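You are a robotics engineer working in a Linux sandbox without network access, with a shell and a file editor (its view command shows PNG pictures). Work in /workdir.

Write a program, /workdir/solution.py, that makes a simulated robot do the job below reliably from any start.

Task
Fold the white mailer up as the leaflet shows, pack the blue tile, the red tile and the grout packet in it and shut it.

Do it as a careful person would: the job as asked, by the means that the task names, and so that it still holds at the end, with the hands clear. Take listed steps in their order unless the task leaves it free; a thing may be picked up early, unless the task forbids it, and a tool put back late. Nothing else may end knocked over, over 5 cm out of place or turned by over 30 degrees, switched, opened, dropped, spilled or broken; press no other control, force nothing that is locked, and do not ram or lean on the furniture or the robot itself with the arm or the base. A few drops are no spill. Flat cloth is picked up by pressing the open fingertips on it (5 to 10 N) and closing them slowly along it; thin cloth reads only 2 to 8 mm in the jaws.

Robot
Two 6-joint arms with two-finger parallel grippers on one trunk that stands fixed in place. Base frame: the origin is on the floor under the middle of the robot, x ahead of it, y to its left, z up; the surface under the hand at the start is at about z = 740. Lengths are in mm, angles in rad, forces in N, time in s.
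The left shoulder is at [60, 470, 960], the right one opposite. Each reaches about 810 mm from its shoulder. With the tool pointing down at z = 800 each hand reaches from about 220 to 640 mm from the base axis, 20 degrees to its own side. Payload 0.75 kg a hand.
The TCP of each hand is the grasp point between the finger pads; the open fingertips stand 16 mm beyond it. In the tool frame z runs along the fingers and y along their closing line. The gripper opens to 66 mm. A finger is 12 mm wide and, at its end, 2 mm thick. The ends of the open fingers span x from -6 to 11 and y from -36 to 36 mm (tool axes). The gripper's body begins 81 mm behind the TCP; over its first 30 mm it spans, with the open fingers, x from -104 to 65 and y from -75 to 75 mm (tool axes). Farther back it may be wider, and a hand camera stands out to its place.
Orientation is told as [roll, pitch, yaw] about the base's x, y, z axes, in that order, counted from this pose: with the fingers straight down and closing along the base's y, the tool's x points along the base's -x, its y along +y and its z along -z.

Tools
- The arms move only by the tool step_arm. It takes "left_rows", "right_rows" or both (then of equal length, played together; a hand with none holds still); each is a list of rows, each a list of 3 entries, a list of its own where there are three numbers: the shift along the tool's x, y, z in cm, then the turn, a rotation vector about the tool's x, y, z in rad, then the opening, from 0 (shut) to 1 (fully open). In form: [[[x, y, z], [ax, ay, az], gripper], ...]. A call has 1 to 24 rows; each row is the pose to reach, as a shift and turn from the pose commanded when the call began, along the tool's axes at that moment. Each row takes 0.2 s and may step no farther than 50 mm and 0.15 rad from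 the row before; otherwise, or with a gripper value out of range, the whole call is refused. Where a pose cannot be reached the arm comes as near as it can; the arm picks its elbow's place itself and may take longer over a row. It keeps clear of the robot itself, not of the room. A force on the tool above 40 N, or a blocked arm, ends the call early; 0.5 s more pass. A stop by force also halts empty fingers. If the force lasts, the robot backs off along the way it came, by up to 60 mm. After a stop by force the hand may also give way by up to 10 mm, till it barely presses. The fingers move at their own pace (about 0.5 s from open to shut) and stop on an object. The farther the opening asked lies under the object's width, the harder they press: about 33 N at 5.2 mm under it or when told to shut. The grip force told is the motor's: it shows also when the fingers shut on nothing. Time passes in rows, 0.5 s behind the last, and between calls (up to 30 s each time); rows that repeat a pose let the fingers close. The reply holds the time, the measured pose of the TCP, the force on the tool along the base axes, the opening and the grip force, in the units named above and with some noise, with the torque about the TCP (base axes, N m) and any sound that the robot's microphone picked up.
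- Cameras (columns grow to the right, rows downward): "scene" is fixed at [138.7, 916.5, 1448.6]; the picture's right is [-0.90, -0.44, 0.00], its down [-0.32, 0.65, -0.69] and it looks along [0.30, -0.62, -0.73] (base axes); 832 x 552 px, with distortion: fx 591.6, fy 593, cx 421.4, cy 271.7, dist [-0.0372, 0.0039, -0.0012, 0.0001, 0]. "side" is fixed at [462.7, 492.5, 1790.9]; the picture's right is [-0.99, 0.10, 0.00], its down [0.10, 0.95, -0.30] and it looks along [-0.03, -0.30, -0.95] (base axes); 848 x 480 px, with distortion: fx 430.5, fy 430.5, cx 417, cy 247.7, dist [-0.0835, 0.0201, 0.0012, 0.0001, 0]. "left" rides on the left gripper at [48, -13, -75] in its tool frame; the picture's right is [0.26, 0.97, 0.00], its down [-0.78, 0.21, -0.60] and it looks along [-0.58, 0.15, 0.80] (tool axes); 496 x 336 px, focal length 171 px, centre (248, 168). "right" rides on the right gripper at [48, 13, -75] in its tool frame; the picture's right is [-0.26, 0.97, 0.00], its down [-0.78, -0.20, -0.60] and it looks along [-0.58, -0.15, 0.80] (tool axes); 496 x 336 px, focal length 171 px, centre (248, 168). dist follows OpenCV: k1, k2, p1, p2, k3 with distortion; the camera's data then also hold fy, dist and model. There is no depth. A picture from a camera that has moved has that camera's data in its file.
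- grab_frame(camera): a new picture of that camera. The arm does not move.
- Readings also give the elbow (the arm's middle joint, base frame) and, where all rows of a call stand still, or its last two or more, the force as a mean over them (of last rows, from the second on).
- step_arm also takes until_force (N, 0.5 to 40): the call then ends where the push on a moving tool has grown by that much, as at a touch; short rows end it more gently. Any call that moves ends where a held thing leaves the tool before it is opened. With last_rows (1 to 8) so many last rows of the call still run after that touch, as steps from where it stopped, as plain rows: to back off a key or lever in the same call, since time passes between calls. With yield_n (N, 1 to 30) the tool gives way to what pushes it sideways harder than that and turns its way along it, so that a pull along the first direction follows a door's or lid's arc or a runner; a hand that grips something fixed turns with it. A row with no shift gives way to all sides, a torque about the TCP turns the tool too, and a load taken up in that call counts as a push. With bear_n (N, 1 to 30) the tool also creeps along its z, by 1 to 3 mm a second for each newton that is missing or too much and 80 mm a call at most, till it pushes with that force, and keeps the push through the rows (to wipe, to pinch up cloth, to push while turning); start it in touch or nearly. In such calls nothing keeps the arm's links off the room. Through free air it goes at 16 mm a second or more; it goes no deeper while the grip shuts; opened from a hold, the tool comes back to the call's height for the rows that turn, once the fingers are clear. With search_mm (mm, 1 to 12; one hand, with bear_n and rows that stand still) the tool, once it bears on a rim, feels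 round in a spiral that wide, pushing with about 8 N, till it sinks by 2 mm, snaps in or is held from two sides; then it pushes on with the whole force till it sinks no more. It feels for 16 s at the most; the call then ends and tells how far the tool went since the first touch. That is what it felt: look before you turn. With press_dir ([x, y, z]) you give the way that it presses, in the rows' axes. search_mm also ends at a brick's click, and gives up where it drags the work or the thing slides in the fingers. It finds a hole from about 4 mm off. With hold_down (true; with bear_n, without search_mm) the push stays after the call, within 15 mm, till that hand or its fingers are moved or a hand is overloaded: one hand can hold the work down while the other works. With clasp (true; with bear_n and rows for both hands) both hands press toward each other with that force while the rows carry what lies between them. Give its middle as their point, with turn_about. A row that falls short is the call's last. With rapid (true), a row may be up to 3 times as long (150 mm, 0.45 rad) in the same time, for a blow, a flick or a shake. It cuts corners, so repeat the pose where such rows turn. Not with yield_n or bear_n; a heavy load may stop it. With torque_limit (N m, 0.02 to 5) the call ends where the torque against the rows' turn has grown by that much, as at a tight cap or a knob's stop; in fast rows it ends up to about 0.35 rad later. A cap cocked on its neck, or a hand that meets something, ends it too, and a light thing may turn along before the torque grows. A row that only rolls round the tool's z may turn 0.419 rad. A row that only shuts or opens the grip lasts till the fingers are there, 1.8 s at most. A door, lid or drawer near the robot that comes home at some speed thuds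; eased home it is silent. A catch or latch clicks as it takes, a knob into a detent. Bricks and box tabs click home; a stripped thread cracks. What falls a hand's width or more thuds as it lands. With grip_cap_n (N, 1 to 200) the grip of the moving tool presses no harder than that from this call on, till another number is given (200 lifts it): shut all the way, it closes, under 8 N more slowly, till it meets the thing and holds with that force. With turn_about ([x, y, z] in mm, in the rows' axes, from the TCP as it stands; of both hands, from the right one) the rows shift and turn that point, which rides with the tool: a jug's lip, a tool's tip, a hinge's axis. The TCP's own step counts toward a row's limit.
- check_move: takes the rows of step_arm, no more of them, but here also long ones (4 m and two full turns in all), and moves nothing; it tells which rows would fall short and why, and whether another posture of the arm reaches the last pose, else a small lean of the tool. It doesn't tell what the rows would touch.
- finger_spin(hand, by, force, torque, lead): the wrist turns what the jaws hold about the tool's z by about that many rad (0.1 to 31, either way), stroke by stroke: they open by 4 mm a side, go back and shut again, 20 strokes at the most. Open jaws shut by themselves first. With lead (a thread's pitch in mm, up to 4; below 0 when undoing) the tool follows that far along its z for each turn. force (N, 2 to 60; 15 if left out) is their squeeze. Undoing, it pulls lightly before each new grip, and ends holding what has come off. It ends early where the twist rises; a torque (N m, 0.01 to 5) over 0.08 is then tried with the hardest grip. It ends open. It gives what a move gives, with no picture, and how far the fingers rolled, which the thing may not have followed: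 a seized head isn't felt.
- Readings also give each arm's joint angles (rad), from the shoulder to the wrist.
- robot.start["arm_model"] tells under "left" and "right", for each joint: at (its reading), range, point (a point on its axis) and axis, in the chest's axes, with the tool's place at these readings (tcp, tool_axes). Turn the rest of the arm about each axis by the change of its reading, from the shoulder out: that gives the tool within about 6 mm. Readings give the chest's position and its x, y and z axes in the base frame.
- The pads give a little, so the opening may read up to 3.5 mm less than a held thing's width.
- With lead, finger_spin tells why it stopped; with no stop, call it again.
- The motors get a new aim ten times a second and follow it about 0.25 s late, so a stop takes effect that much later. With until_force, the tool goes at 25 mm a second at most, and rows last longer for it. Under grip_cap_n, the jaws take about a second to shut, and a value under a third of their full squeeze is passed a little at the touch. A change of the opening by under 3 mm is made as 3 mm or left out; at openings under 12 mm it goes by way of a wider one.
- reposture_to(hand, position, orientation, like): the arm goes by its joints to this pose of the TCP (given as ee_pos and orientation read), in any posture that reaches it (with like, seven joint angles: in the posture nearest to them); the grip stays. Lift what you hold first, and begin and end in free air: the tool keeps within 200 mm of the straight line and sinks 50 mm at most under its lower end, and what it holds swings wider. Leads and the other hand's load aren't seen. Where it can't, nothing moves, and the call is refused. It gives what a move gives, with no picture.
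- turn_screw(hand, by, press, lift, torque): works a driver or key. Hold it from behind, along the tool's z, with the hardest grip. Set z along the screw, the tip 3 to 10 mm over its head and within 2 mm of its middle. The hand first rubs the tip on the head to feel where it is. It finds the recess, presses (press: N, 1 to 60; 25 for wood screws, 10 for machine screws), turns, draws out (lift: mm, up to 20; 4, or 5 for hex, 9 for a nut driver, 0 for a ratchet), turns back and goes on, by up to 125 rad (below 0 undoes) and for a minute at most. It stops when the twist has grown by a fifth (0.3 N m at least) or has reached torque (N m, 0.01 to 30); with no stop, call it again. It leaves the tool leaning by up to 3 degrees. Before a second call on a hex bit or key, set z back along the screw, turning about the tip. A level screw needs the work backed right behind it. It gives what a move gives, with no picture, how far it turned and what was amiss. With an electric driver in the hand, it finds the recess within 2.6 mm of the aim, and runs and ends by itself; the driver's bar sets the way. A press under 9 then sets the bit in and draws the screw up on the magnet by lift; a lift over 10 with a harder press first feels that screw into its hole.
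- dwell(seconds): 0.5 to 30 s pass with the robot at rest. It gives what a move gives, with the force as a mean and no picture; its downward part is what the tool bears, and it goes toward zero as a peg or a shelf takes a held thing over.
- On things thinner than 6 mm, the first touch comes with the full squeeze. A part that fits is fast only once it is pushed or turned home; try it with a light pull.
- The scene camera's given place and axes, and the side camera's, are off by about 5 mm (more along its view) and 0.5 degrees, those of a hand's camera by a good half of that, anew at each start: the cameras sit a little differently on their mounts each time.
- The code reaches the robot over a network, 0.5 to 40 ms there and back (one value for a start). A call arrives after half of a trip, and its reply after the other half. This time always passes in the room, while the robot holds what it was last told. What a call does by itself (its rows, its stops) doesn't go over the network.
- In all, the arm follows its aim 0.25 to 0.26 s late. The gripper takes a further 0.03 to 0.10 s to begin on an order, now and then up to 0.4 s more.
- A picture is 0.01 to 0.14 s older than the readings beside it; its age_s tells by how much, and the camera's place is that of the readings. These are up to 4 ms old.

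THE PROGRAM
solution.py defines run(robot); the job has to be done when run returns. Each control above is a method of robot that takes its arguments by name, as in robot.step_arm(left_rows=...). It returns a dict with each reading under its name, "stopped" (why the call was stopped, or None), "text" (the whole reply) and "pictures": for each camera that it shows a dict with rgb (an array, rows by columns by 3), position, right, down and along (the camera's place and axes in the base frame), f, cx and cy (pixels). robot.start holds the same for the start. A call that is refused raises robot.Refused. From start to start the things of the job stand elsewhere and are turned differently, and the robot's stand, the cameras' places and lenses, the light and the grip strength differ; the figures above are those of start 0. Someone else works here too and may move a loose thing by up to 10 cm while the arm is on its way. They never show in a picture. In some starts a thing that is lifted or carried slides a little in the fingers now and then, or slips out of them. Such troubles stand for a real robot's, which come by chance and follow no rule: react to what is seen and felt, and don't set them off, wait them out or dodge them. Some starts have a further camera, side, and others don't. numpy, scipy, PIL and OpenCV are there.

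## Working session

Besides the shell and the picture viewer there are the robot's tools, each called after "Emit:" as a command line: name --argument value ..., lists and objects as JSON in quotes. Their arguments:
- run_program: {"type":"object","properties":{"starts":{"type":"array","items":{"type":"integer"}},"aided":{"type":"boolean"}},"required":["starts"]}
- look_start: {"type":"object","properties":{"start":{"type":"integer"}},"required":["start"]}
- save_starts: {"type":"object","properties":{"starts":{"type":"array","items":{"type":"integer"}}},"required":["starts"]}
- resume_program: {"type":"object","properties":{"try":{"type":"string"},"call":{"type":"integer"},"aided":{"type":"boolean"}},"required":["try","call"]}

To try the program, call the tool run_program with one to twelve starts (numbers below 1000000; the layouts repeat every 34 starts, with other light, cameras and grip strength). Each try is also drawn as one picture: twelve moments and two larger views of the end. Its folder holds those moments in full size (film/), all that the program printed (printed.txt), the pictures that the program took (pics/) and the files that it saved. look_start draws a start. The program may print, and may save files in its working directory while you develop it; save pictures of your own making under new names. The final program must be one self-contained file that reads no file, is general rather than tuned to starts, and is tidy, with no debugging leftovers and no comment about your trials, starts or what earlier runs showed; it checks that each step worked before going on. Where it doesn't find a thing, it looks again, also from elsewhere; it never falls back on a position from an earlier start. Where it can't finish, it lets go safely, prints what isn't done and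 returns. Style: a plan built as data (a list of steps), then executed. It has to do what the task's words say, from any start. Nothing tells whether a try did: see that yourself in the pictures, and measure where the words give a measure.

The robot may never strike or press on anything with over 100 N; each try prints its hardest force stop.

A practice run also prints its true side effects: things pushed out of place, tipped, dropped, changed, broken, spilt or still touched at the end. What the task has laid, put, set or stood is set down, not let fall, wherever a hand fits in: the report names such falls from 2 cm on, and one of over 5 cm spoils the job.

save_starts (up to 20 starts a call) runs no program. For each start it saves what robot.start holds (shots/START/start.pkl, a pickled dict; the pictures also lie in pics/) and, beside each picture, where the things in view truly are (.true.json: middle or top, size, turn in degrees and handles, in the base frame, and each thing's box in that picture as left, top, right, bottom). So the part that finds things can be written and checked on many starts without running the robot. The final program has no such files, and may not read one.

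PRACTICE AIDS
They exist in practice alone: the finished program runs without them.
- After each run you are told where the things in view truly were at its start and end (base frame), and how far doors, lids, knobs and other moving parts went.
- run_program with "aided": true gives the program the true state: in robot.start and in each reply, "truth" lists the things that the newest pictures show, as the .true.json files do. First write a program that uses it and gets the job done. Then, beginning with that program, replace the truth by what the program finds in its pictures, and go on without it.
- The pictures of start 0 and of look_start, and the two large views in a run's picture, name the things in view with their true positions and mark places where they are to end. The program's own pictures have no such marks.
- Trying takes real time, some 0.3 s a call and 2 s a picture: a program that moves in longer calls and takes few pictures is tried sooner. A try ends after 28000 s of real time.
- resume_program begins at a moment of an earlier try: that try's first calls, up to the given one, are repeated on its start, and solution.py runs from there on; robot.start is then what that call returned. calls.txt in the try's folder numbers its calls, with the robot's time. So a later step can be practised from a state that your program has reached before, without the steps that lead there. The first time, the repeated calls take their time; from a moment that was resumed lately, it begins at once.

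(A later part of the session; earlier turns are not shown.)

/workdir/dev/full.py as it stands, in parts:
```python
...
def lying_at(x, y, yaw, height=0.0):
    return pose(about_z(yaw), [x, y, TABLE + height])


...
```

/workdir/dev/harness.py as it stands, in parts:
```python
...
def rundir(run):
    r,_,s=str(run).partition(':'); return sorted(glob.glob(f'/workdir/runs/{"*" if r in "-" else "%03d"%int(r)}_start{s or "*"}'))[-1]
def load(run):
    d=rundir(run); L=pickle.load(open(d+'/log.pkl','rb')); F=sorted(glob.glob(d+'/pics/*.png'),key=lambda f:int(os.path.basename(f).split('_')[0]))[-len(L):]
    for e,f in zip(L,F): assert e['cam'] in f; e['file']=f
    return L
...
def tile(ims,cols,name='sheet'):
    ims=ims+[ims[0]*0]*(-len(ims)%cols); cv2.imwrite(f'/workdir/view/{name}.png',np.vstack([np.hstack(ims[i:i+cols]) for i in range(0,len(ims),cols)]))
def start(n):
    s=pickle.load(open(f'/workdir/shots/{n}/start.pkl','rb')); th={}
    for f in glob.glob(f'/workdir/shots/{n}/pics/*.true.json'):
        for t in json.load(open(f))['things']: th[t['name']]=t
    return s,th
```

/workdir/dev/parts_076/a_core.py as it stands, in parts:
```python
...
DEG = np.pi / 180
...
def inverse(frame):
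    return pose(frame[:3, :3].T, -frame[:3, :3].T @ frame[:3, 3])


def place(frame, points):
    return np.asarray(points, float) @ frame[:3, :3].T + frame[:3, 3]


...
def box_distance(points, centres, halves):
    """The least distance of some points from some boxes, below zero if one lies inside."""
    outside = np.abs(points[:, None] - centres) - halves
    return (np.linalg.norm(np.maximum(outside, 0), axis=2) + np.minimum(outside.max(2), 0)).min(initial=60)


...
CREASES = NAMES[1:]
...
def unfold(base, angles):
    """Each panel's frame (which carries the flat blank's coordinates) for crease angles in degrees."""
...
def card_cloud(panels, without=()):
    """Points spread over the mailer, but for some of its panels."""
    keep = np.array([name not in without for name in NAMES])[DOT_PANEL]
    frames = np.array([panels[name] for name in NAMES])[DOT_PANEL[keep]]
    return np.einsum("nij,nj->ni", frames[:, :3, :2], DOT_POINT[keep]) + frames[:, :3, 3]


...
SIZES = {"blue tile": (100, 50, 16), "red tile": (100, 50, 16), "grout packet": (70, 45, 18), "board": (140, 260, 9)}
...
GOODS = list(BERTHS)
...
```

View /workdir/runs/077_start2071/film.png

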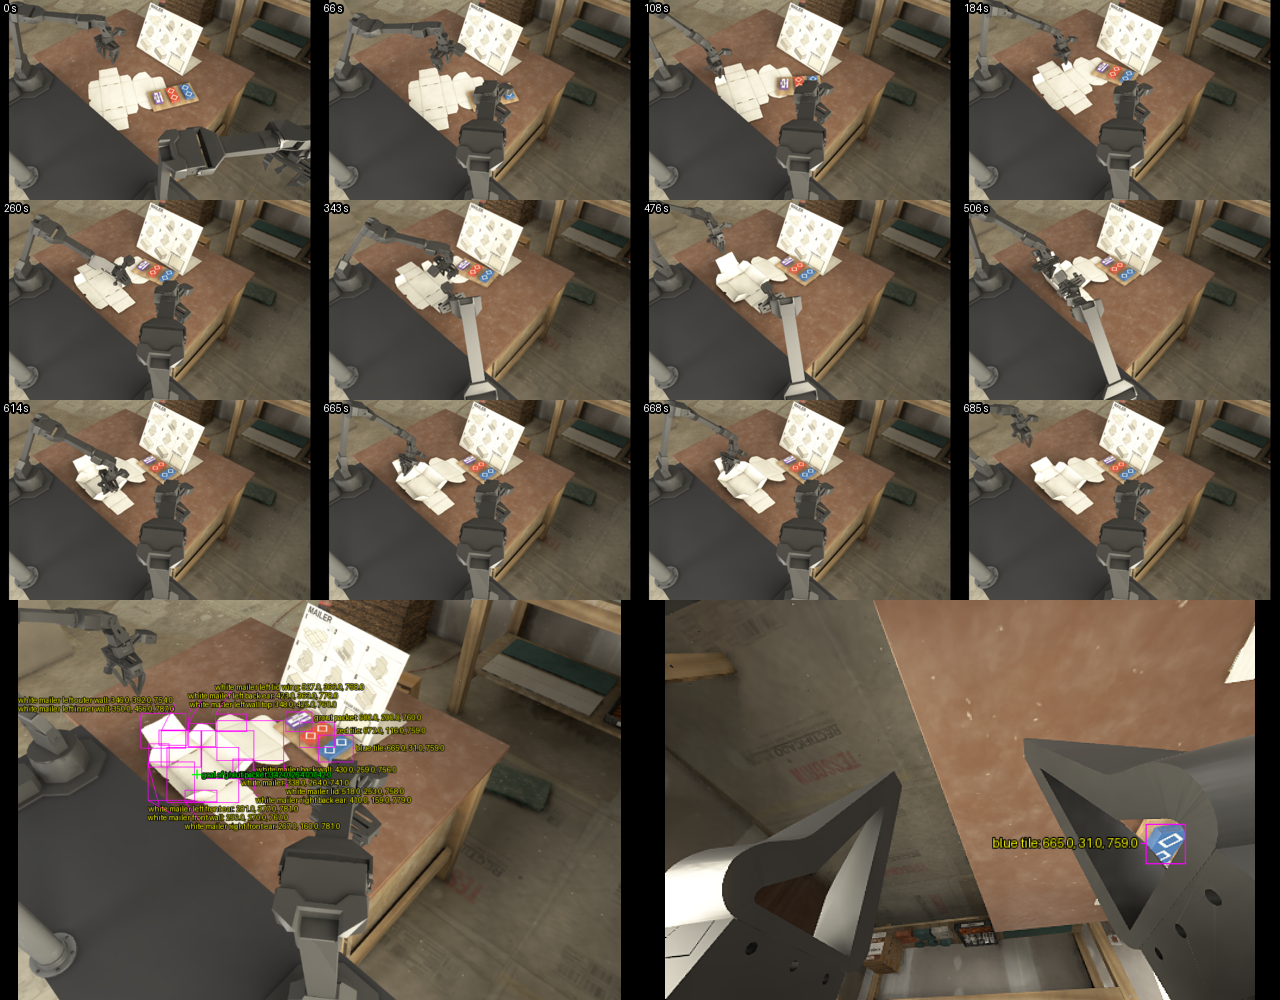

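```bash
cd /workdir/dev; cat parts/c_start.py; cat dry.py | head -60
```

```text
# -------------------------------------------------------------- setting out

# Poses to look from: position over the table, lean, its bearing and spin.
OVERVIEWS = [((320, 300, 260), 15, 180, 0), ((330, 200, 240), 20, 180, -20), ((380, 420, 240), 10, 90, -80),
             ((280, 380, 220), 10, 180, 0)]
LOOKOUTS = [("left", hovering([390, 70, 220], spin=-70)), ("left", hovering([330, 300, 270])),
            ("left", hovering([320, 40, 170], spin=-40)), ("right", hovering([330, -220, 200], spin=40)),
            ("right", hovering([380, -130, 200], spin=-40)), ("left", hovering([420, 330, 250], spin=-100))]
# Views that bring out an arm's errors, with their positions taken from the blank's middle.
SURVEY = {"left": [((0, 0, 150), 0, 0, 0), ((120, 0, 90), 20, 180, 80), ((0, -80, 70), 35, -90, -60),
                   ((30, 120, 60), 35, 90, 60), ((-20, 0, 60), 35, 180, -130), ((0, 150, 50), 45, -90, -90),
                   ((60, 0, 60), 10, 0, 20)],
          "right": [((0, -200, 150), 30, 60, 60), ((0, -170, 80), 45, 70, 120), ((0, -170, 80), 45, 40, 0),
                    ((0, -200, 55), 40, 90, 70), ((100, -130, 90), 50, 75, -60)]}
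# Places of the mailer at which both arms reach all that they have to, the best first.
WORK_PLACES = sorted(((x, y, -94 * DEG) for x in range(335, 376, 5) for y in range(245, 286, 5) if y + 0.6 * x <= 492),
                     key=lambda where: np.hypot(2 * (where[0] - 362), where[1] - 262))
BOX_PLACE, SIDE_PLACE = (358, 264, -92 * DEG), (350, 370, -84 * DEG)


def find_blank(job):
    """Finds the flat blank in the left hand's view, by a hint from any camera."""
    rig, belief = job.rig, job.belief
    mean, cov = belief.mean.copy(), belief.cov.copy()
    for position, *attitude in OVERVIEWS:
        rig.travel("left", hovering(position, *attitude), rest=2)
        views = [rig.view(name) for name in ("left", *rig.fixed)]
        maps = [paleness(view) for view in views]
        for pale in (np.clip(sum(maps), -1, 1), *maps):
            belief.expect_at(*match_blank(pale), 40)
            belief.relocate(views[:1], 60)
            share = belief.fit(views[:1], WIDE_REACHES, True)
            note(job, f"blank {belief.matched.sum()}/{belief.seen.sum()} {where_mailer(job) * [1, 1, 1 / DEG]}")
            if share > 0.8 and belief.matched.sum() > 80:
                return
            belief.mean, belief.cov = mean.copy(), cov.copy()
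    raise Failure("the mailer is not to be seen")


def calibrate(job, hand):
    """Learns where a hand and the fixed cameras truly are, from views of the flat blank."""
    rig, belief, arm, views = job.rig, job.belief, job.rig.arms[hand], []
    job.park(OTHER[hand])
    for shift, *attitude in SURVEY[hand]:
        with suppress(Failure):
            job.go(hand, hovering(np.r_[belief.mean[:2], 0] + shift, *attitude), OPEN, 2)
            views.append(rig.view(hand))
    if len(views) < 3:
        raise Failure(f"the {hand} hand does not get over the mailer")
    before, first = (belief.mean.copy(), belief.cov.copy(), arm.mount), belief.PARTS[hand].start
    arm.mount = seat_camera(arm.mount, [view.picture for view in views], arm.width)
    guess = belief.search(views[:3], first + np.arange(9, 12), np.mgrid[-2:3, -2:3, -2:3].reshape(3, -1).T * 3 * DEG, 8)
    for index, spread in enumerate(ARM_SPREAD, first):
        belief.reset(index, 0, spread)
    if not job.calibrated:
        belief.expect_at(*where_mailer(job), 60)
    shares = [belief.fit([view], WIDE_REACHES, True, None if k else guess) for k, view in enumerate(views)]
    note(job, f"calibrated {[int(100 * s) for s in shares]} {arm.mount[:3, 3] - before[2][:3, 3]} {belief.errors(hand)[:3]} {belief.errors(hand)[6:12] / DEG}")
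    if np.percentile(shares, 25) < 0.8:
        belief.mean, belief.cov, arm.mount = before
        raise Failure(f"the {hand} hand's views of the mailer do not agree")
    job.calibrated.add(hand)
    job.park(hand)
    for view in map(rig.view, rig.fixed):
        mean, cov = belief.mean.copy(), belief.cov.copy()
        turns = np.mgrid[-3:4, -3:4].reshape(2, -1).T * 0.6 * DEG @ view.camera[:3, :2].T
        guess = belief.search([view], belief.PARTS[view.name].start + np.arange(3, 6), turns, 4)
        if belief.fit([view], learn=True, guess=guess) < 0.7:
            belief.mean, belief.cov = mean, cov
        note(job, f"calibrated {view.name} {belief.matched.sum()}/{belief.seen.sum()}")


def covers(frame, size, spot):
    return (np.abs(place(inverse(frame), [*spot[:2], TABLE]))[:2] < np.divide(size[:2], 2)).all()


def in_mailer(job, spot):
    return covers(job.belief.base(), (2 * HALF_LENGTH, 2 * HALF_WIDTH), spot)


def sight(job, name, views):
    """Notes where some views show a thing, and tells whether they do."""
    spot = spot_thing(name, views, job.last_seen[name])
    if spot is None:
        return False
    height = SIZES["board"][2] * ("board" not in job.things or covers(job.things["board"], SIZES["board"], spot))
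    frame, shown = fit_thing(name, views, lying_at(*spot, 0, BERTHS[name][2] if in_mailer(job, spot) else height))
    note(job, f"sight {shown:.2f}", thing=(name, frame))
    if shown > 0.6:
        job.last_seen[name] = spot
        job.things[name] = min((frame, frame @ pose(about_z(np.pi))),
                               key=lambda turned: angle_between(turned, job.things.get(name, frame)))
    return shown > 0.6


def find_things(job, *names):
    """Looks from one place after another until some things have all been seen."""
    for hand, lookout in LOOKOUTS:
        if hand in job.calibrated:
            job.park(OTHER[hand])
            job.go(hand, lookout, OPEN, 2)
            views = [job.rig.view(name) for name in (hand, *job.rig.fixed)]
            names = [name for name in names if not sight(job, name, views)]
            if not names:
                return
    raise Failure(f"the {names[0]} is not to be seen")


def survey(job):
    """Finds the blank, the goods, the board that they lie on and the leaflet's foot."""
    job.park("right")
    if "left" not in job.calibrated:
        find_blank(job)
        calibrate(job, "left")
    white = 0
    for position, *attitude in ((380, 430, 230), 0, 0, 10), ((400, 220, 230), 0, 0, -15):
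        job.go("left", hovering(position, *attitude), rest=2)
        white = white + paleness(job.rig.view("left"))
    cells = GRID[(cv2.morphologyEx(white, cv2.MORPH_OPEN, np.ones((4, 4))) > 0.3) & (GRID[..., 0] > 560)]
    find_things(job, *GOODS)
    goods = np.array([job.things[name][:2, 3] for name in GOODS])
    row = np.linalg.svd(goods - goods.mean(0))[2][0]
    job.things["board"] = job.board_home = lying_at(*goods.mean(0), np.arctan2(-row[0], row[1]))
    job.leaflet = cells[cKDTree(job.obstacles()[:, :2]).query(cells)[0] > 25]
    lay_out(job)


def clearance(job, places, board=None):
    """How near the mailer comes to the board and to the leaflet in some places."""
    board = job.things["board"] if board is None else board
    card = card_cloud(unfold(np.eye(4), job.belief.angles())) * [1, 1, 0]
    card = np.concatenate([place(lying_at(*where), card) for where in places])
    return (box_distance(place(inverse(board), card), np.zeros(3), np.multiply(SIZES["board"], [0.5, 0.5, 50])),
            cKDTree(job.leaflet).query(card[card[:, 0] > 500, :2], distance_upper_bound=60)[0].min(initial=60))


def lay_out(job):
    """Picks the place to work at, and the least shift of the board that leaves room there."""
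    rooms = np.array([min(clearance(job, [where])[1], 9) for where in WORK_PLACES])
    places = [where for where, room in zip(WORK_PLACES, rooms) if room >= rooms.max() - 2]
    headings = [heading for heading in (U, -U, V, -V) if job.board_home[1, :3] @ heading < -0.4]
    for distance, heading, job.work_place in product((0, 20, 30, *range(50, 160, 15)), headings, places):
        job.board_aside = job.board_home @ pose(None, distance * heading)
        if clearance(job, [job.work_place], job.board_aside)[0] > (18 if distance else 10):
            return


def where_mailer(job):
    return job.belief.mean[[0, 1, 5]]


def in_place(job, slack=1.0):
    return (np.abs(where_mailer(job) - job.work_place) < slack * np.array([4, 4, 1.2 * DEG])).all()


"""kinematic stand-in for the robot, blind: catches reach and code errors.  dry.py START [x y yaw]"""
from harness import *
import harness
class Mock:
    class Refused(Exception): pass
    def __init__(s,n):
        s.start,s.th=start(n); s.r=dict(s.start,text='',stopped=None); s.C={}; s.A={h:Arm(h,s.start) for h in SIDES}; s.q={h:s.A[h].q for h in SIDES}
    def put(s,h,M,near=None):
        s.q[h]=s.A[h].solve(M,s.q[h] if near is None else near); j=s.q[h].copy(); j[[0,3,5]]*=SIDES[h]; s.r[h+'_joint angles']=np.insert(j,2,0)
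        s.C[h]=M; s.r[h+'_ee_pos']=list(M[:3,3]); s.r[h+'_orientation']=list(Rotation.from_matrix(M[:3,:3]@DOWN).as_euler('xyz'))
    def reposture_to(s,hand,position,orientation,**k): s.put(hand,pose(Rotation.from_euler('xyz',orientation).as_matrix()@DOWN,position)); return dict(s.r)
    def step_arm(s,**k):
        for h in ('left','right'):
            if h+'_rows' in k:
                C=s.C[h]
                for a in k[h+'_rows']: s.put(h,C@pose(turn(a[1]),np.array(a[0])*10))
                s.r[h+'_gripper_width']=max(a[2]*66,5.5); n=len(k[h+'_rows'])
        s.r['time_s']+=.5+.2*n; return dict(s.r)
    def grab_frame(s,camera): return s.start
def blind(n,where=None):
    """replaces all seeing by the layout's truth"""
    m=Mock(n); L=pickle.load(open('/workdir/dev/layouts.pkl','rb'))[n]; t=m.th['white mailer']
    def find_blank(job):
        job.belief.expect_at(*t['centre'][:2],t['yaw']*DEG,1); job.true={k:f for k,f in L['F'].items() if k!='board'}; job.work_place=where
    def sight(job,name,views): job.things[name]=job.true[name] if name not in job.things else job.things[name]; return True
    down=full.set_down
    def set_down(job,hand,name,way,goal,drop): job.true[name]=goal(); return down(job,hand,name,way,goal,drop)
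    shove=full.push_board
    def push_board(job,hand,goal):
        M=goal@inverse(job.things['board']); say('!shove',M[:2,3].round()); shove(job,hand,goal)
        if hand=='left':
            for k in GOODS: job.things[k]=job.true[k]=M@job.true[k]
    full.push_board=push_board
    full.find_blank,full.sight,full.set_down=find_blank,sight,set_down
    full.paleness=lambda v:L['leaf'][25:,:300]*1.
    full.seat_camera=lambda m,*a:m; full.check_grip=full.slid_by=lambda *a:0; Belief.fit=lambda *a,**k:1.; Belief.search=lambda b,*a:b.mean; Belief.observe=lambda *a:True
    full.slope_of=lambda job,name,f=full.slope_of:f(job,name); Rig.view=lambda *a,**k:type('V',(),{'picture':0,'name':'scene','camera':np.eye(4)})
    return m
def one(a):
    os.makedirs(d:=f'/tmp/dry{os.getpid()}',exist_ok=True); os.chdir(d); t=time.time()
    m=blind(*a); session(m,pics=0,fails=0,stop=os.environ.get('STOP','?')); out=[]; L=open('log.txt').read().split('\n')
    for k,l in enumerate(L):
        if 'chose' in l: out.append(next((x.split()[2] for x in L[k:] if 'MARK' in x),'?')+'~'+l.split()[2])
        if 'PRINT' in l or 'File' in l or '!' in l: out.append(l.split(' ',1)[1][:230])
    os.system(f'cp log.txt /tmp/dry.txt; rm -r {d}')
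    return f"{a[0]} t={m.r['time_s']:.0f} ({time.time()-t:.0f}s) "+' '.join(out)
if __name__=='__main__':
    from multiprocessing import Pool
    N=eval(sys.argv[1]); N=[N] if isinstance(N,int) else N
    P=[(x,y,a*DEG) for x,y,a in product(*map(eval,sys.argv[2:5]))] if len(sys.argv)>2 else [None]
    with Pool(2,maxtasksperchild=1) as p:
        for l in p.imap(one,list(product(N,P))): print(l,flush=True)
```

```bash
cd /workdir/dev; cat > t.py <<'E'
from harness import *
LL=pickle.load(open('layouts.pkl','rb'))
print(SIZES)
card=card_cloud(unfold(np.eye(4),dict.fromkeys(CREASES,0)))*[1,1,0]
out=[]
for n in range(34):
    s,th=start(n); t=th['white mailer']; b=LL[n]['F']['board']
    P=place(lying_at(*t['centre'][:2],t['yaw']*DEG),card)
    d=box_distance(place(inverse(b),P),np.zeros(3),np.multiply(SIZES['board'],[.5,.5,50]))
    out.append((n,round(float(d)),[round(th[g]['centre'][2],1) for g in GOODS if g in th]))
print([o for o in out if o[1]<40])
s,th=start(31); t=th['white mailer']; B=lying_at(*t['centre'][:2],t['yaw']*DEG); b=LL[31]['F']['board']
print(th['sample board']); print(place(inverse(B)@b,np.array([[x,y,0] for x in (-1,1) for y in (-1,1)])*SIZES['board']/2)); print(place(b,np.array([[x,y,0] for x in (-1,1) for y in (-1,1)])*SIZES['board']/2))
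E
python3 t.py; grep -n "def box_distance" -A8 parts/a_core.py; grep -n "class Rig" -A175 parts/a_core.py
```

```text
{'blue tile': (100, 50, 16), 'red tile': (100, 50, 16), 'grout packet': (70, 45, 18), 'board': (140, 260, 9)}
[(1, 21, [757.0, 757.0, 758.0]), (2, 38, [757.0, 757.0, 758.0]), (3, 37, [757.0, 757.0, 758.0]), (10, -70, [757.0, 757.0, 758.0]), (11, 3, [757.0, 757.0, 758.0]), (14, 36, [757.0, 757.0, 758.0]), (15, 27, [757.0, 757.0, 758.0]), (16, 39, [757.0, 757.0, 758.0]), (17, 8, [757.0, 757.0, 758.0]), (18, 20, [757.0, 757.0, 758.0]), (21, 19, [757.0, 757.0, 758.0]), (22, 8, [757.0, 757.0, 758.0]), (23, 4, [757.0, 757.0, 758.0]), (25, 23, [757.0, 757.0, 758.0]), (29, 37, [757.0, 757.0, 758.0]), (31, -58, [758.0, 759.0, 760.0]), (32, 23, [757.0, 757.0, 758.0]), (33, 36, [757.0, 757.0, 758.0])]
{'name': 'sample board', 'centre': [556.0, -100.0, 746.0], 'size': [140.0, 260.0, 9.0], 'yaw': 60.0, 'tilt': 1, 'foot_top_z': [740.0, 752.0], 'box': [95, 95, 146, 124]}
[[156.1 458.6   0. ]
 [169.7 198.9   0. ]
 [ 16.2 451.2   0. ]
 [ 29.9 191.6   0. ]]
[[ 633.6 -225.6  740. ]
 [ 408.4  -95.6  740. ]
 [ 703.6 -104.4  740. ]
 [ 478.4   25.6  740. ]]
75:def box_distance(points, centres, halves):
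76-    """The least distance of some points from some boxes, below zero if one lies inside."""
77-    outside = np.abs(points[:, None] - centres) - halves
78-    return (np.linalg.norm(np.maximum(outside, 0), axis=2) + np.minimum(outside.max(2), 0)).min(initial=60)
79-
80-
81-def blend(a, b, share, point):
82-    """A pose between two others, with one point of the tool on a straight line."""
83-    rotation = a[:3, :3] @ turn(share * turn_of(a[:3, :3].T @ b[:3, :3]))
769:class Rig:
770-    """The robot, moved by where its fingertips truly are."""
771-
772-    def __init__(self, robot):
773-        self.robot = robot
774-        self.arms = {name: Arm(name, robot.start) for name in ("left", "right")}
775-        self.fixed = [name for name in ("scene", "side") if name in robot.start["pictures"]]
776-        self.belief = Belief(self.arms)
777-        self.clicks = 0
778-        for hand in self.arms:
779-            self.anchor(hand)
780-
781-    def order(self, control, **arguments):
782-        try:
783-            reply = control(**arguments)
784-        except self.robot.Refused as refusal:
785-            raise Failure(str(refusal)) from refusal
786-        for arm in self.arms.values():
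787-            arm.read(reply)
788-        self.clicks += reply["text"].count("click")
789-        return reply
790-
791-    def tool(self, hand):
792-        return self.arms[hand].true_pose(self.arms[hand].q, self.belief.errors(hand))
793-
794-    def aimed(self, hand):
795-        return self.arms[hand].true_pose(self.arms[hand].aim, self.belief.errors(hand))
796-
797-    def anchor(self, hand, command=None):
798-        """Commands an absolute pose (else one just above the present), so that the command is known exactly."""
799-        arm = self.arms[hand]
800-        if command is None:
801-            command = pose(None, [0, 0, 6]) @ arm.forward(arm.q)
802-            arm.aim = arm.solve(command, arm.q)
803-        arm.command = command
804-        self.order(self.robot.reposture_to, hand=hand, position=command[:3, 3].tolist(), like=arm.reading,
805-                   orientation=Rotation.from_matrix(command[:3, :3] @ DOWN).as_euler("xyz").tolist())
806-
807-    def solids(self, hand):
808-        """Convex solids that hold the hand and its arm."""
809-        arm, tool = self.arms[hand], self.tool(hand)
810-        parts = []
811-        for side in (1, -1):
812-            cuts = finger_cuts(arm.width, side)
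813-            parts += [place(tool, np.r_[a, b]) for a, b in zip(cuts, cuts[1:])]
814-        body = [place(tool, CUBE * half + centre) for centre, half in BODY]
815-        joints = arm.links(arm.q)[1]
816-        joints[0, 2] = STAND_TOP
817-        return parts, body + [np.r_[CUBE * 38 + a, CUBE * 38 + b] for a, b in zip(joints[:3], joints[1:4])]
818-
819-    def cloud(self, hand):
820-        """Points spread over a hand and its arm."""
821-        fingers, body = self.solids(hand)
822-        shares = np.linspace(0, 1, 5)[:, None, None, None]
823-        return np.unique(np.concatenate(fingers + [(shares * c + (1 - shares) * c[:, None]).reshape(-1, 3)
824-                                                   for c in body]).round(), axis=0)
825-
826-    def gap(self, hand, q, opening, points):
827-        """The least distance of an arm from some points, from the table and from the robot's stand."""
828-        if not in_range(q):
829-            return -np.inf
830-        arm = self.arms[hand]
831-        tool = arm.true_pose(q, self.belief.errors(hand))
832-        centres, halves = hand_boxes(opening)
833-        corners = centres[:, None] + CUBE * halves[:, None]
834-        corners = place(tool, np.concatenate([corners, corners * [1, -1, 1]], 1))
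835-        elbow, wrist = arm.links(q)[1][2:4]
836-        hull = np.r_[corners.reshape(-1, 3), np.linspace(elbow, wrist, 9) - [30, 0, 30]]
837-        gaps = [corners[-len(BODY):, :, 2].min() + 8 - TABLE, corners[..., 2].min() + 20 - TABLE,
838-                np.maximum(hull[:, 0] - STAND_FRONT, hull[:, 2] - STAND_TOP - 10).min(),
839-                np.maximum(np.hypot(*(hull - arm.shoulder).T[:2]) - FOOT, hull[:, 2] - arm.shoulder[2] - 10).min()]
840-        share = np.clip((points - elbow) @ (wrist - elbow) / FOREARM ** 2, 0, 1)[:, None]
841-        gaps.append(np.linalg.norm(points - elbow - share * (wrist - elbow), axis=1).min(initial=np.inf) - 40)
842-        if arm.load is not None:
843-            frame, size = arm.load
844-            gaps.append(box_distance(place(inverse(tool @ frame), points), [0, 0, size[2] / 2], np.divide(size, 2)))
845-        local = place(inverse(tool), points)
846-        local[:, 1] = np.abs(local[:, 1])
847-        local = local[(np.abs(local - [-25, 0, -100]) < [150, 140, 175]).all(1)]
848-        return min(*gaps, box_distance(local, centres, halves))
849-
850-    def view(self, name, load=True):
851-        """A new picture, in which the robot and (unless told otherwise) what it carries are marked as hiding."""
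852-        picture = self.robot.grab_frame(camera=name)["pictures"][name]
853-        view = View(name, picture, self.arms[name].q.copy() if name in self.arms else None)
854-        view.camera = self.belief.camera(view)[0]
855-        solids = [CUBE * [25, 100, 30] + [STAND_FRONT - 35, y, STAND_TOP - 40] for y in range(-300, 701, 200)]
856-        for hand, arm in self.arms.items():
857-            fingers, body = self.solids(hand)
858-            solids += fingers if hand == name else fingers + body
859-            if load and arm.load is not None:
860-                solids.append(place(self.tool(hand) @ arm.load[0], (CUBE + [0, 0, 1]) / 2 * arm.load[1]))
861-        view.hidden = hull_mask(picture, view.camera, solids, 5)
862-        return view
863-
864-    def line(self, hand, targets, speed=30.0, point=TIP):
865-        """Rows of joint angles and opening that lead straight through (pose, opening) targets."""
866-        arm, errors = self.arms[hand], self.belief.errors(hand)
867-        rows, start, q, opening = [], self.aimed(hand), arm.aim, arm.opening
868-        for target, wanted in targets:
869-            opening = opening if wanted is None else wanted
870-            count = max(np.linalg.norm(place(target, point) - place(start, point)) / speed,
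871-                        angle_between(start, target) / min(0.13, speed / 60), 0.5)
872-            for share in np.linspace(0, 1, int(np.ceil(count)) + 1)[1:]:
873-                for q in arm.follow(blend(start, target, share, point), errors, q):
874-                    rows.append((q, opening))
875-            start = target
876-        return rows
877-
878-    def play(self, plans, push=None, carrying=False, **options):
879-        """Runs rows of joint angles, commanding past them by what the joints will fall short."""
880-        for hand, rows in plans.items():
881-            if not all(in_range(q) for q, _ in rows):
882-                raise NoRoom(f"the {hand} arm cannot reach that far")
883-        length = max(map(len, plans.values()))
884-        commands = {hand: [] for hand in plans}
885-        last = {hand: self.arms[hand].solve(self.arms[hand].command, self.arms[hand].aim) for hand in plans}
886-        for k in range(length):
887-            goals, pieces = {}, 1
888-            for hand, rows in plans.items():
889-                arm = self.arms[hand]
890-                q, arm.opening = rows[min(k, len(rows) - 1)]
891-                q = np.clip(q, LOWER + 0.02, UPPER - 0.02)
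892-                arm.heading = np.clip(arm.heading + (q - arm.aim) / 0.001, -1, 1)
893-                arm.trim *= np.exp(-np.abs(q - arm.aim) / 0.1)
894-                arm.aim = q
895-                goals[hand] = q + arm.shortfall(q, arm.heading) + arm.trim
896-                if push and hand in push:
897-                    goals[hand] = goals[hand] + 1e-3 * np.asarray(push[hand]) @ arm.jacobian(q)[:3] / STIFFNESS
898-                step = inverse(arm.forward(last[hand])) @ arm.forward(goals[hand])
899-                pieces = max(pieces, np.linalg.norm(step[:3, 3]) / 45, np.linalg.norm(turn_of(step[:3, :3])) / 0.14,
900-                             np.abs(goals[hand] - last[hand]).max() / 0.2)
901-            for hand, goal in goals.items():
902-                arm = self.arms[hand]
903-                commands[hand] += [(arm.forward(q), arm.opening)
904-                                   for q in np.linspace(last[hand], goal, int(np.ceil(pieces)) + 1)[1:]]
905-            last = goals
906-        while any(commands.values()):
907-            self.send(commands, carrying, options)
908-        for arm in map(self.arms.get, plans):
909-            arm.aim = arm.solve(arm.forward(arm.aim), arm.q)
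910-
911-    def send(self, commands, carrying, options):
912-        """Makes one call of the commands that are left, and strikes off those that were done."""
913-        rows, done = {}, 24
914-        for hand, queue in commands.items():
915-            arm = self.arms[hand]
916-            steps = [(inverse(arm.command) @ command, opening) for command, opening in queue[:done]]
917-            rows[hand + "_rows"] = [[(step[:3, 3] / 10).tolist(), turn_of(step[:3, :3]).tolist(),
918-                                     float(np.clip(opening / OPEN, 0, 1))] for step, opening in steps]
919-        reply = self.order(self.robot.step_arm, **rows, **options)
920-        reason = reply["stopped"] or ("out of reach" if "out of reach" in reply["text"] else "")
921-        slipped = re.search(r"row (\d+).*left the tool", reason)
922-        done = int(slipped[1]) if slipped else done
923-        for hand, queue in commands.items():
924-            self.arms[hand].command = queue[:done][-1][0]
925-            del queue[:done - bool(slipped)]
926-        if reason:
927-            harmless = slipped and not carrying and all(self.arms[hand].load is None for hand in commands)
928-            for hand in sorted(self.arms, key=commands.__contains__):
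929-                self.anchor(hand, self.arms[hand].command if harmless or hand not in commands else None)
930-            if not harmless:
931-                raise (Slip if slipped else Failure)(reason)
932-
933-    def move(self, hand, targets, opening=None, speed=30.0, point=TIP, rest=0, push=None, **options):
934-        if isinstance(targets, np.ndarray):
935-            targets = [targets]
936-        rows = self.line(hand, [t if isinstance(t, tuple) else (t, opening) for t in targets], speed, point)
937-        self.play({hand: rows + rows[-1:] * rest}, None if push is None else {hand: push}, **options)
938-
939-    def posture(self, hand, path):
940-        """Joint angles at some poses and how easily the arm gets through them, with the wrist turned the better way."""
941-        arm, errors = self.arms[hand], self.belief.errors(hand)
942-        spare = min(UPPER_ARM + FOREARM - np.linalg.norm(place(tool, [0, 0, -HAND]) - arm.shoulder - errors[:3])
943-                    for tool in path)
944-        first = arm.solve(path[0], arm.aim)
```

```bash
cd /workdir/dev; cat > t.py <<'E'
from harness import *
LL=pickle.load(open('layouts.pkl','rb'))
for n in (10,31):
    s,th=start(n); t=th['white mailer']; B=lying_at(*t['centre'][:2],t['yaw']*DEG); b=LL[n]['F']['board']
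    print(n,t['centre'],t['yaw'],th['sample board']); print(place(inverse(B)@b,np.array([[x,y,0] for x in (-1,1) for y in (-1,1)])*SIZES['board']/2)[:,:2].tolist())
    print({k[13:]:v['now'] for k,v in th.items() if 'now' in v and abs(v['now'])>.3})
F=[sorted(glob.glob(d+'/pics/*left.png'))[k] for d in (rundir('72:10'),rundir('77:2071')) for k in (0,10)]
print(F)
tile([cv2.imread(f) for f in F],2)
E
python3 t.py
```

```text
Traceback (most recent call last):
  File "/workdir/dev/t.py", line 5, in <module>
    print(n,t['centre'],t['yaw'],th['sample board']); print(place(inverse(B)@b,np.array([[x,y,0] for x in (-1,1) for y in (-1,1)])*SIZES['board']/2)[:,:2].tolist())
                                 ~~^^^^^^^^^^^^^^^^
KeyError: 'sample board'
```

View /workdir/view/sheet.png

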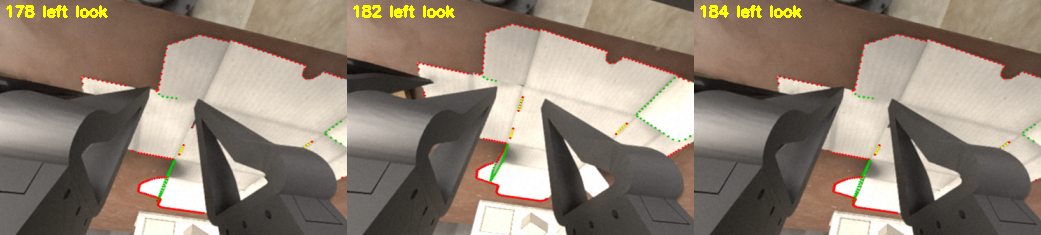

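```bash
cd /workdir/dev; sed -i "s/th\['sample board'\]/b[:2,3]/" t.py; python3 t.py
```

```text
10 [378.0, 314.0, 741.0] -69.0 [439.2  76.8]
[[361.06446083877756, 61.29085900454638], [253.0755887189391, -175.22215014777316], [233.71130206445164, 119.43871322292091], [125.7224299446132, -117.07429592939863]]
{}
31 [334.0, 155.0, 741.0] -123.0 [ 556. -100.]
[[156.05152217398464, 458.55317646781674], [169.65887079715, 198.90949743162753], [16.243387308344296, 451.22614259380464], [29.850735931509668, 191.58246355761543]]
{}
['/workdir/runs/072_start10/pics/000_left.png', '/workdir/runs/072_start10/pics/041_left.png', '/workdir/runs/077_start2071/pics/000_left.png', '/workdir/runs/077_start2071/pics/041_left.png']
```

View /workdir/view/sheet.png

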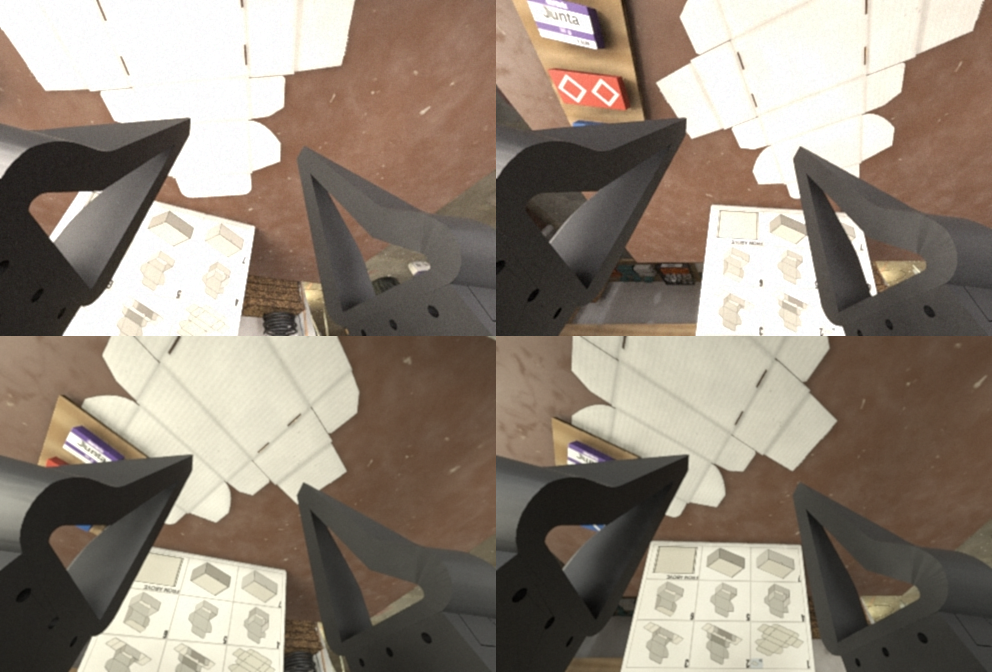

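```bash
cd /workdir/dev; cat parts/f_pack.py; sed -n 966,1030p parts/a_core.py
```

```text
# ----------------------------------------------------------------- packing

GRIP_FORCE = {"blue tile": 28, "red tile": 28, "grout packet": 12}
GRASPS = [(spin, lean, roll) for roll in both_ways(0, 8, 11) for lean in both_ways(0, 12, 24, 30, 36, 42, 48, 56)
          for spin in (1, -1)]


def grasp(spin, lean, roll):
    """The tool's pose in a thing's frame, when it holds the thing across its width."""
    cant = turn(roll * DEG * U)
    height = 4 + 5 * abs(np.sin(lean * DEG)) + 25 * abs(np.sin(roll * DEG))
    return hand_pose(np.eye(4), height * W, cant @ slant(lean, U), cant @ (spin * V))


def berth(job, name):
    return job.belief.base() @ pose(about_z(90 * DEG), BERTHS[name])


def packed(job, name):
    """Whether a thing lies in the box, clear of where the wings and the tuck come down."""
    return name in job.things and all(covers(job.belief.base() @ pose(None, 5 * V), (168, 122), corner)
                                      for corner in place(job.things[name], block(name)))


def reaches(job, hand, tool, opening, points):
    rows = job.rig.posture(hand, [raised(tool, 45), tool])[0]
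    return rows is not None and all(job.rig.gap(hand, q, opening, points) > 2 for q in rows)


def grips(job, hand, name, frame, ways):
    """Those of some ways of gripping a thing for which a hand has room at a place."""
    points = job.obstacles(without=[name, "board", "floor"])
    return [way for way in ways if reaches(job, hand, frame @ grasp(*way), SIZES[name][1], points)]


def check_grip(job, hand, name):
    if abs(job.rig.arms[hand].width - SIZES[name][1] + 1) > 6:
        raise Slip(f"the {name} is not in the {hand} hand")


def pick_up(job, hand, name, way):
    """Lifts a thing, and tells whether it was still where it had been seen."""
    rig, first = job.rig, job.things[name]
    job.go(hand, raised(first, 45) @ grasp(*way), OPEN, 2, [first @ grasp(*way)])
    if not sight(job, name, [rig.view(hand)]):
        return find_things(job, name)
    if np.abs(place(first, block(name)) - place(job.things[name], block(name))).max() > 15:
        return False
    tool = job.things[name] @ grasp(*way)
    rig.move(hand, [raised(tool, 25), tool], speed=10, rest=1)
    rig.grip(hand, 0, grip_cap_n=GRIP_FORCE[name])
    note(job, "gripped", hand)
    del job.things[name]
    check_grip(job, hand, name)
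    rig.arms[hand].load = inverse(grasp(*way)), SIZES[name]
    rig.move(hand, raised(tool, 45), speed=12)
    return True


def slid_by(job, hand, name):
    """How far a thing has slid along its length in the fingers."""
    held = job.rig.tool(hand) @ job.rig.arms[hand].load[0]
    frame, shown = fit_thing(name, [job.rig.view(hand, load=False)], held)
    note(job, f"held {shown:.2f} {(inverse(held) @ frame)[:2, 3]}", hand, thing=(name, frame))
    along, across = (inverse(held) @ frame)[:2, 3]
    return along if shown > 0.3 and abs(across) < 5 and abs(along) > 3 else 0.0


def set_down(job, hand, name, way, goal, drop):
    """Takes a held thing over the place that a function gives, and lowers it by so much until it stands."""
    rig = job.rig
    for _ in range(4):
        job.go(hand, raised(goal(), drop) @ grasp(*way), 0, 2, [goal() @ grasp(*way)])
        rig.settle(hand)
        check_grip(job, hand, name)
        if in_mailer(job, goal()[:2, 3]) and job.look(hand, *rig.fixed) > 15:
            continue
        tool = goal() @ pose(None, -slid_by(job, hand, name) * U) @ grasp(*way)
        rig.move(hand, [raised(tool, drop), raised(tool, 6)], speed=14)
        rig.move(hand, raised(tool, -1.5), speed=4, rest=1)
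        note(job, "down", hand)
        if rig.miss(hand)[2] > -9:
            rig.arms[hand].load, job.last_seen[name] = None, tool[:2, 3]
            rig.grip(hand, SIZES[name][1] + 6)
            rig.move(hand, raised(tool, drop), speed=20, rest=1, grip_cap_n=200)
            return sight(job, name, [rig.view(hand)])
        rig.move(hand, raised(tool, drop), speed=14)
    raise Failure(f"the {name} does not go down")


def carry(job, hand, name, ways, goal, drop):
    job.park(OTHER[hand])
    way = job.roomiest(hand, ways, lambda way: [(raised(goal(), h) @ grasp(*way), {}) for h in (drop, 0)],
                       SIZES[name][1] + 4, ["floor", *SIZES], enough=5)
    if pick_up(job, hand, name, way):
        set_down(job, hand, name, way, goal, drop)


def draw_nearer(job, name):
    """Hooks the shut fingers over the far edge of a thing and draws it nearer, or else takes the box out of the way."""
    rig, frame, points = job.rig, job.things[name], job.obstacles(without=[name, "board"])
    away = unit(np.r_[frame[:2, 3] - [330, 0], 0])
    for veer, tilt, hand, spin in product(both_ways(0, 35), (0, 20, 30, 40, 50, 60, 68), SIDES, (1, -1)):
        radial = unit(np.r_[frame[:2, 3] - rig.arms[hand].shoulder[:2], 0])
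        outward = about_z(veer * DEG) @ unit(away + radial)
        reach = np.min(np.divide(SIZES[name], 2) / np.maximum(np.abs(outward @ frame[:3, :3]), 1e-6))
        tool = hand_pose(np.eye(4), place(frame, SIZES[name][2] * W) + reach * outward, slant(tilt, radial),
                         spin * np.cross(W, radial), TIP + [7 * spin, 0, -11])
        shift = pose(None, -45 * outward)
        if reaches(job, hand, tool, 0, points) and reaches(job, hand, shift @ tool, 0, points):
            job.park(OTHER[hand])
            job.go(hand, raised(tool, 45), 0, 0, [tool])
            rig.move(hand, pose(None, 5 * outward) @ tool, speed=10)
            rig.move(hand, [shift @ tool, raised(shift @ tool, 45)], speed=6)
            note(job, "drawn", hand, hand)
            return find_things(job, name)
    if job.work_place == SIDE_PLACE:
        raise Failure(f"the {name} is out of reach")
    job.work_place = SIDE_PLACE
    return slide_mailer(job)


def relay(job, name, onward):
    """Brings a thing to a free place from which the left hand can take it in one of some ways."""
    points = job.obstacles(without=[name])
    spots = [lying_at(x, y, yaw * DEG) for y in (*both_ways(0, 30, 60, 80, 100), 115, -130, -160)
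             for x in (350, 380, 320, 410, 295, 440) for yaw in both_ways(90, 120, 60, 150)]
    spots = [spot for spot in spots
             if box_distance(place(inverse(spot), points), np.zeros(3), np.array([SIZES[name][0] / 2, 36, 300])) > 12]
    for hand in SIDES:
        picks = grips(job, hand, name, job.things[name], GRASPS)[:4]
        for spot in spots:
            if (puts := grips(job, hand, name, spot, picks)) and grips(job, "left", name, spot, onward):
                return carry(job, hand, name, puts, spot.copy, 45)
    draw_nearer(job, name)


def pack(job, name):
    """Brings a thing into the box with the left hand, by way of the right one if it lies too far off."""
    find_things(job, *(other for other in GOODS if not packed(job, other)))
    for _ in range(8):
        if name not in job.things:
            find_things(job, name)
        if packed(job, name):
            job.work_place = BOX_PLACE
            return
        walls = job.obstacles(without=["floor", *SIZES])
        onward = [way for way in product((1, -1), both_ways(0, 10, 20), (0,))
                  if reaches(job, "left", berth(job, name) @ grasp(*way), 54, walls)]
        for _ in range(2):
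            job.things[name] = job.things[name] @ pose(about_z(np.pi))
            if ways := grips(job, "left", name, job.things[name], onward):
                carry(job, "left", name, ways, partial(berth, job, name), 90 - BERTHS[name][2])
                break
        else:
            relay(job, name, onward)

    def routes(self, hand, target, goal):
        """Ways to a pose as rows of joint angles, from the most direct to the highest."""
        arm, errors = self.arms[hand], self.belief.errors(hand)

        def rise(frame, q, height, back, aside):
            rows, drift = [q], -back * frame[:2, 2] + [0, -aside * SIDES[hand]]
            for lift in np.arange(20, height - place(frame, TIP)[2] + 20, 20):
                higher = pose(None, [*(min(lift, 100) * drift), lift]) @ frame
                wrist = place(higher, [0, 0, -HAND]) - arm.shoulder
                spare = np.sqrt(max((UPPER_ARM + FOREARM - 15) ** 2 - wrist[2] ** 2, 0)) - np.hypot(*wrist[:2])
                higher[:2, 3] += unit(wrist[:2]) * min(spare, 0)
                rows += arm.follow(higher, errors, rows[-1])
            return rows

        for height, drift in product(TABLE + np.array([0, 80, 130, 180, 230, 290, 350]), ((0, 0), (1.5, 0), (0, 1))):
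            up, down = rise(self.aimed(hand), arm.aim, height, *drift), rise(target, goal, height, *drift)[::-1]
            count = int(np.abs((down[0] - up[-1]) * [1.6, 1.6, 1.3, 1, 1, 1]).max() / 0.1) + 1
            yield up[1:] + list(np.linspace(up[-1], down[0], count + 1)[1:]) + down[1:]

    def travel(self, hand, target, opening=None, points=np.zeros((0, 3)), rest=0, then=()):
        """Takes a hand to a pose, clear of some points and of the other arm, and ready for further poses."""
        arm = self.arms[hand]
        opening = arm.opening if opening is None else opening
        points = np.r_[points, self.cloud(OTHER[hand])]
        posture = self.posture(hand, [target, *then])[0]
        if posture is None:
            raise NoRoom(f"the {hand} arm cannot reach that far")
        ends = [(q, self.gap(hand, q, opening, points)) for q in (arm.aim, posture[0])]
        if ends[1][1] < 0:
            raise NoRoom(f"the {hand} hand has no room there")
        for width, leeway, rows in ((*margins, rows) for margins in ((18, 2), (10, 4), (3, 6))
                                    for rows in self.routes(hand, target, posture[0])):
            if all(self.gap(hand, q, opening, points) >= min([width] + [gap - leeway + 20 * np.abs(q - end).max()
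                                                                        for end, gap in ends]) for q in rows):
                return self.play({hand: [(q, opening) for q in rows + rows[-1:] * rest]})
        raise NoRoom(f"the {hand} hand finds no clear way")

    def grip(self, hand, opening, **options):
        self.play({hand: [(self.arms[hand].aim, opening)]}, **options)

    def miss(self, hand, point=TIP):
        return place(self.aimed(hand), point) - place(self.tool(hand), point)

    def settle(self, hand, tolerance=0.8, tries=3):
        """Trims the command, in free air, until the fingertips are where they were aimed."""
        arm = self.arms[hand]
        for _ in range(tries):
            if np.linalg.norm(self.miss(hand)) < tolerance:
                return
            error = arm.aim - arm.q
            arm.heading = np.where(np.abs(error) > 0.0015, np.sign(error), arm.heading)
            arm.trim += 0.8 * error
            self.grip(hand, arm.opening)


def hand_pose(base, position, pointing, closing, point=TIP):
    """The tool's pose from where a point of it lies, where it points and its y axis, all in a frame."""
    z = unit(pointing)
    y = unit(closing - z * np.dot(closing, z))
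    rotation = np.c_[np.cross(y, z), y, z]
    return base @ pose(rotation, position - rotation @ point)
```

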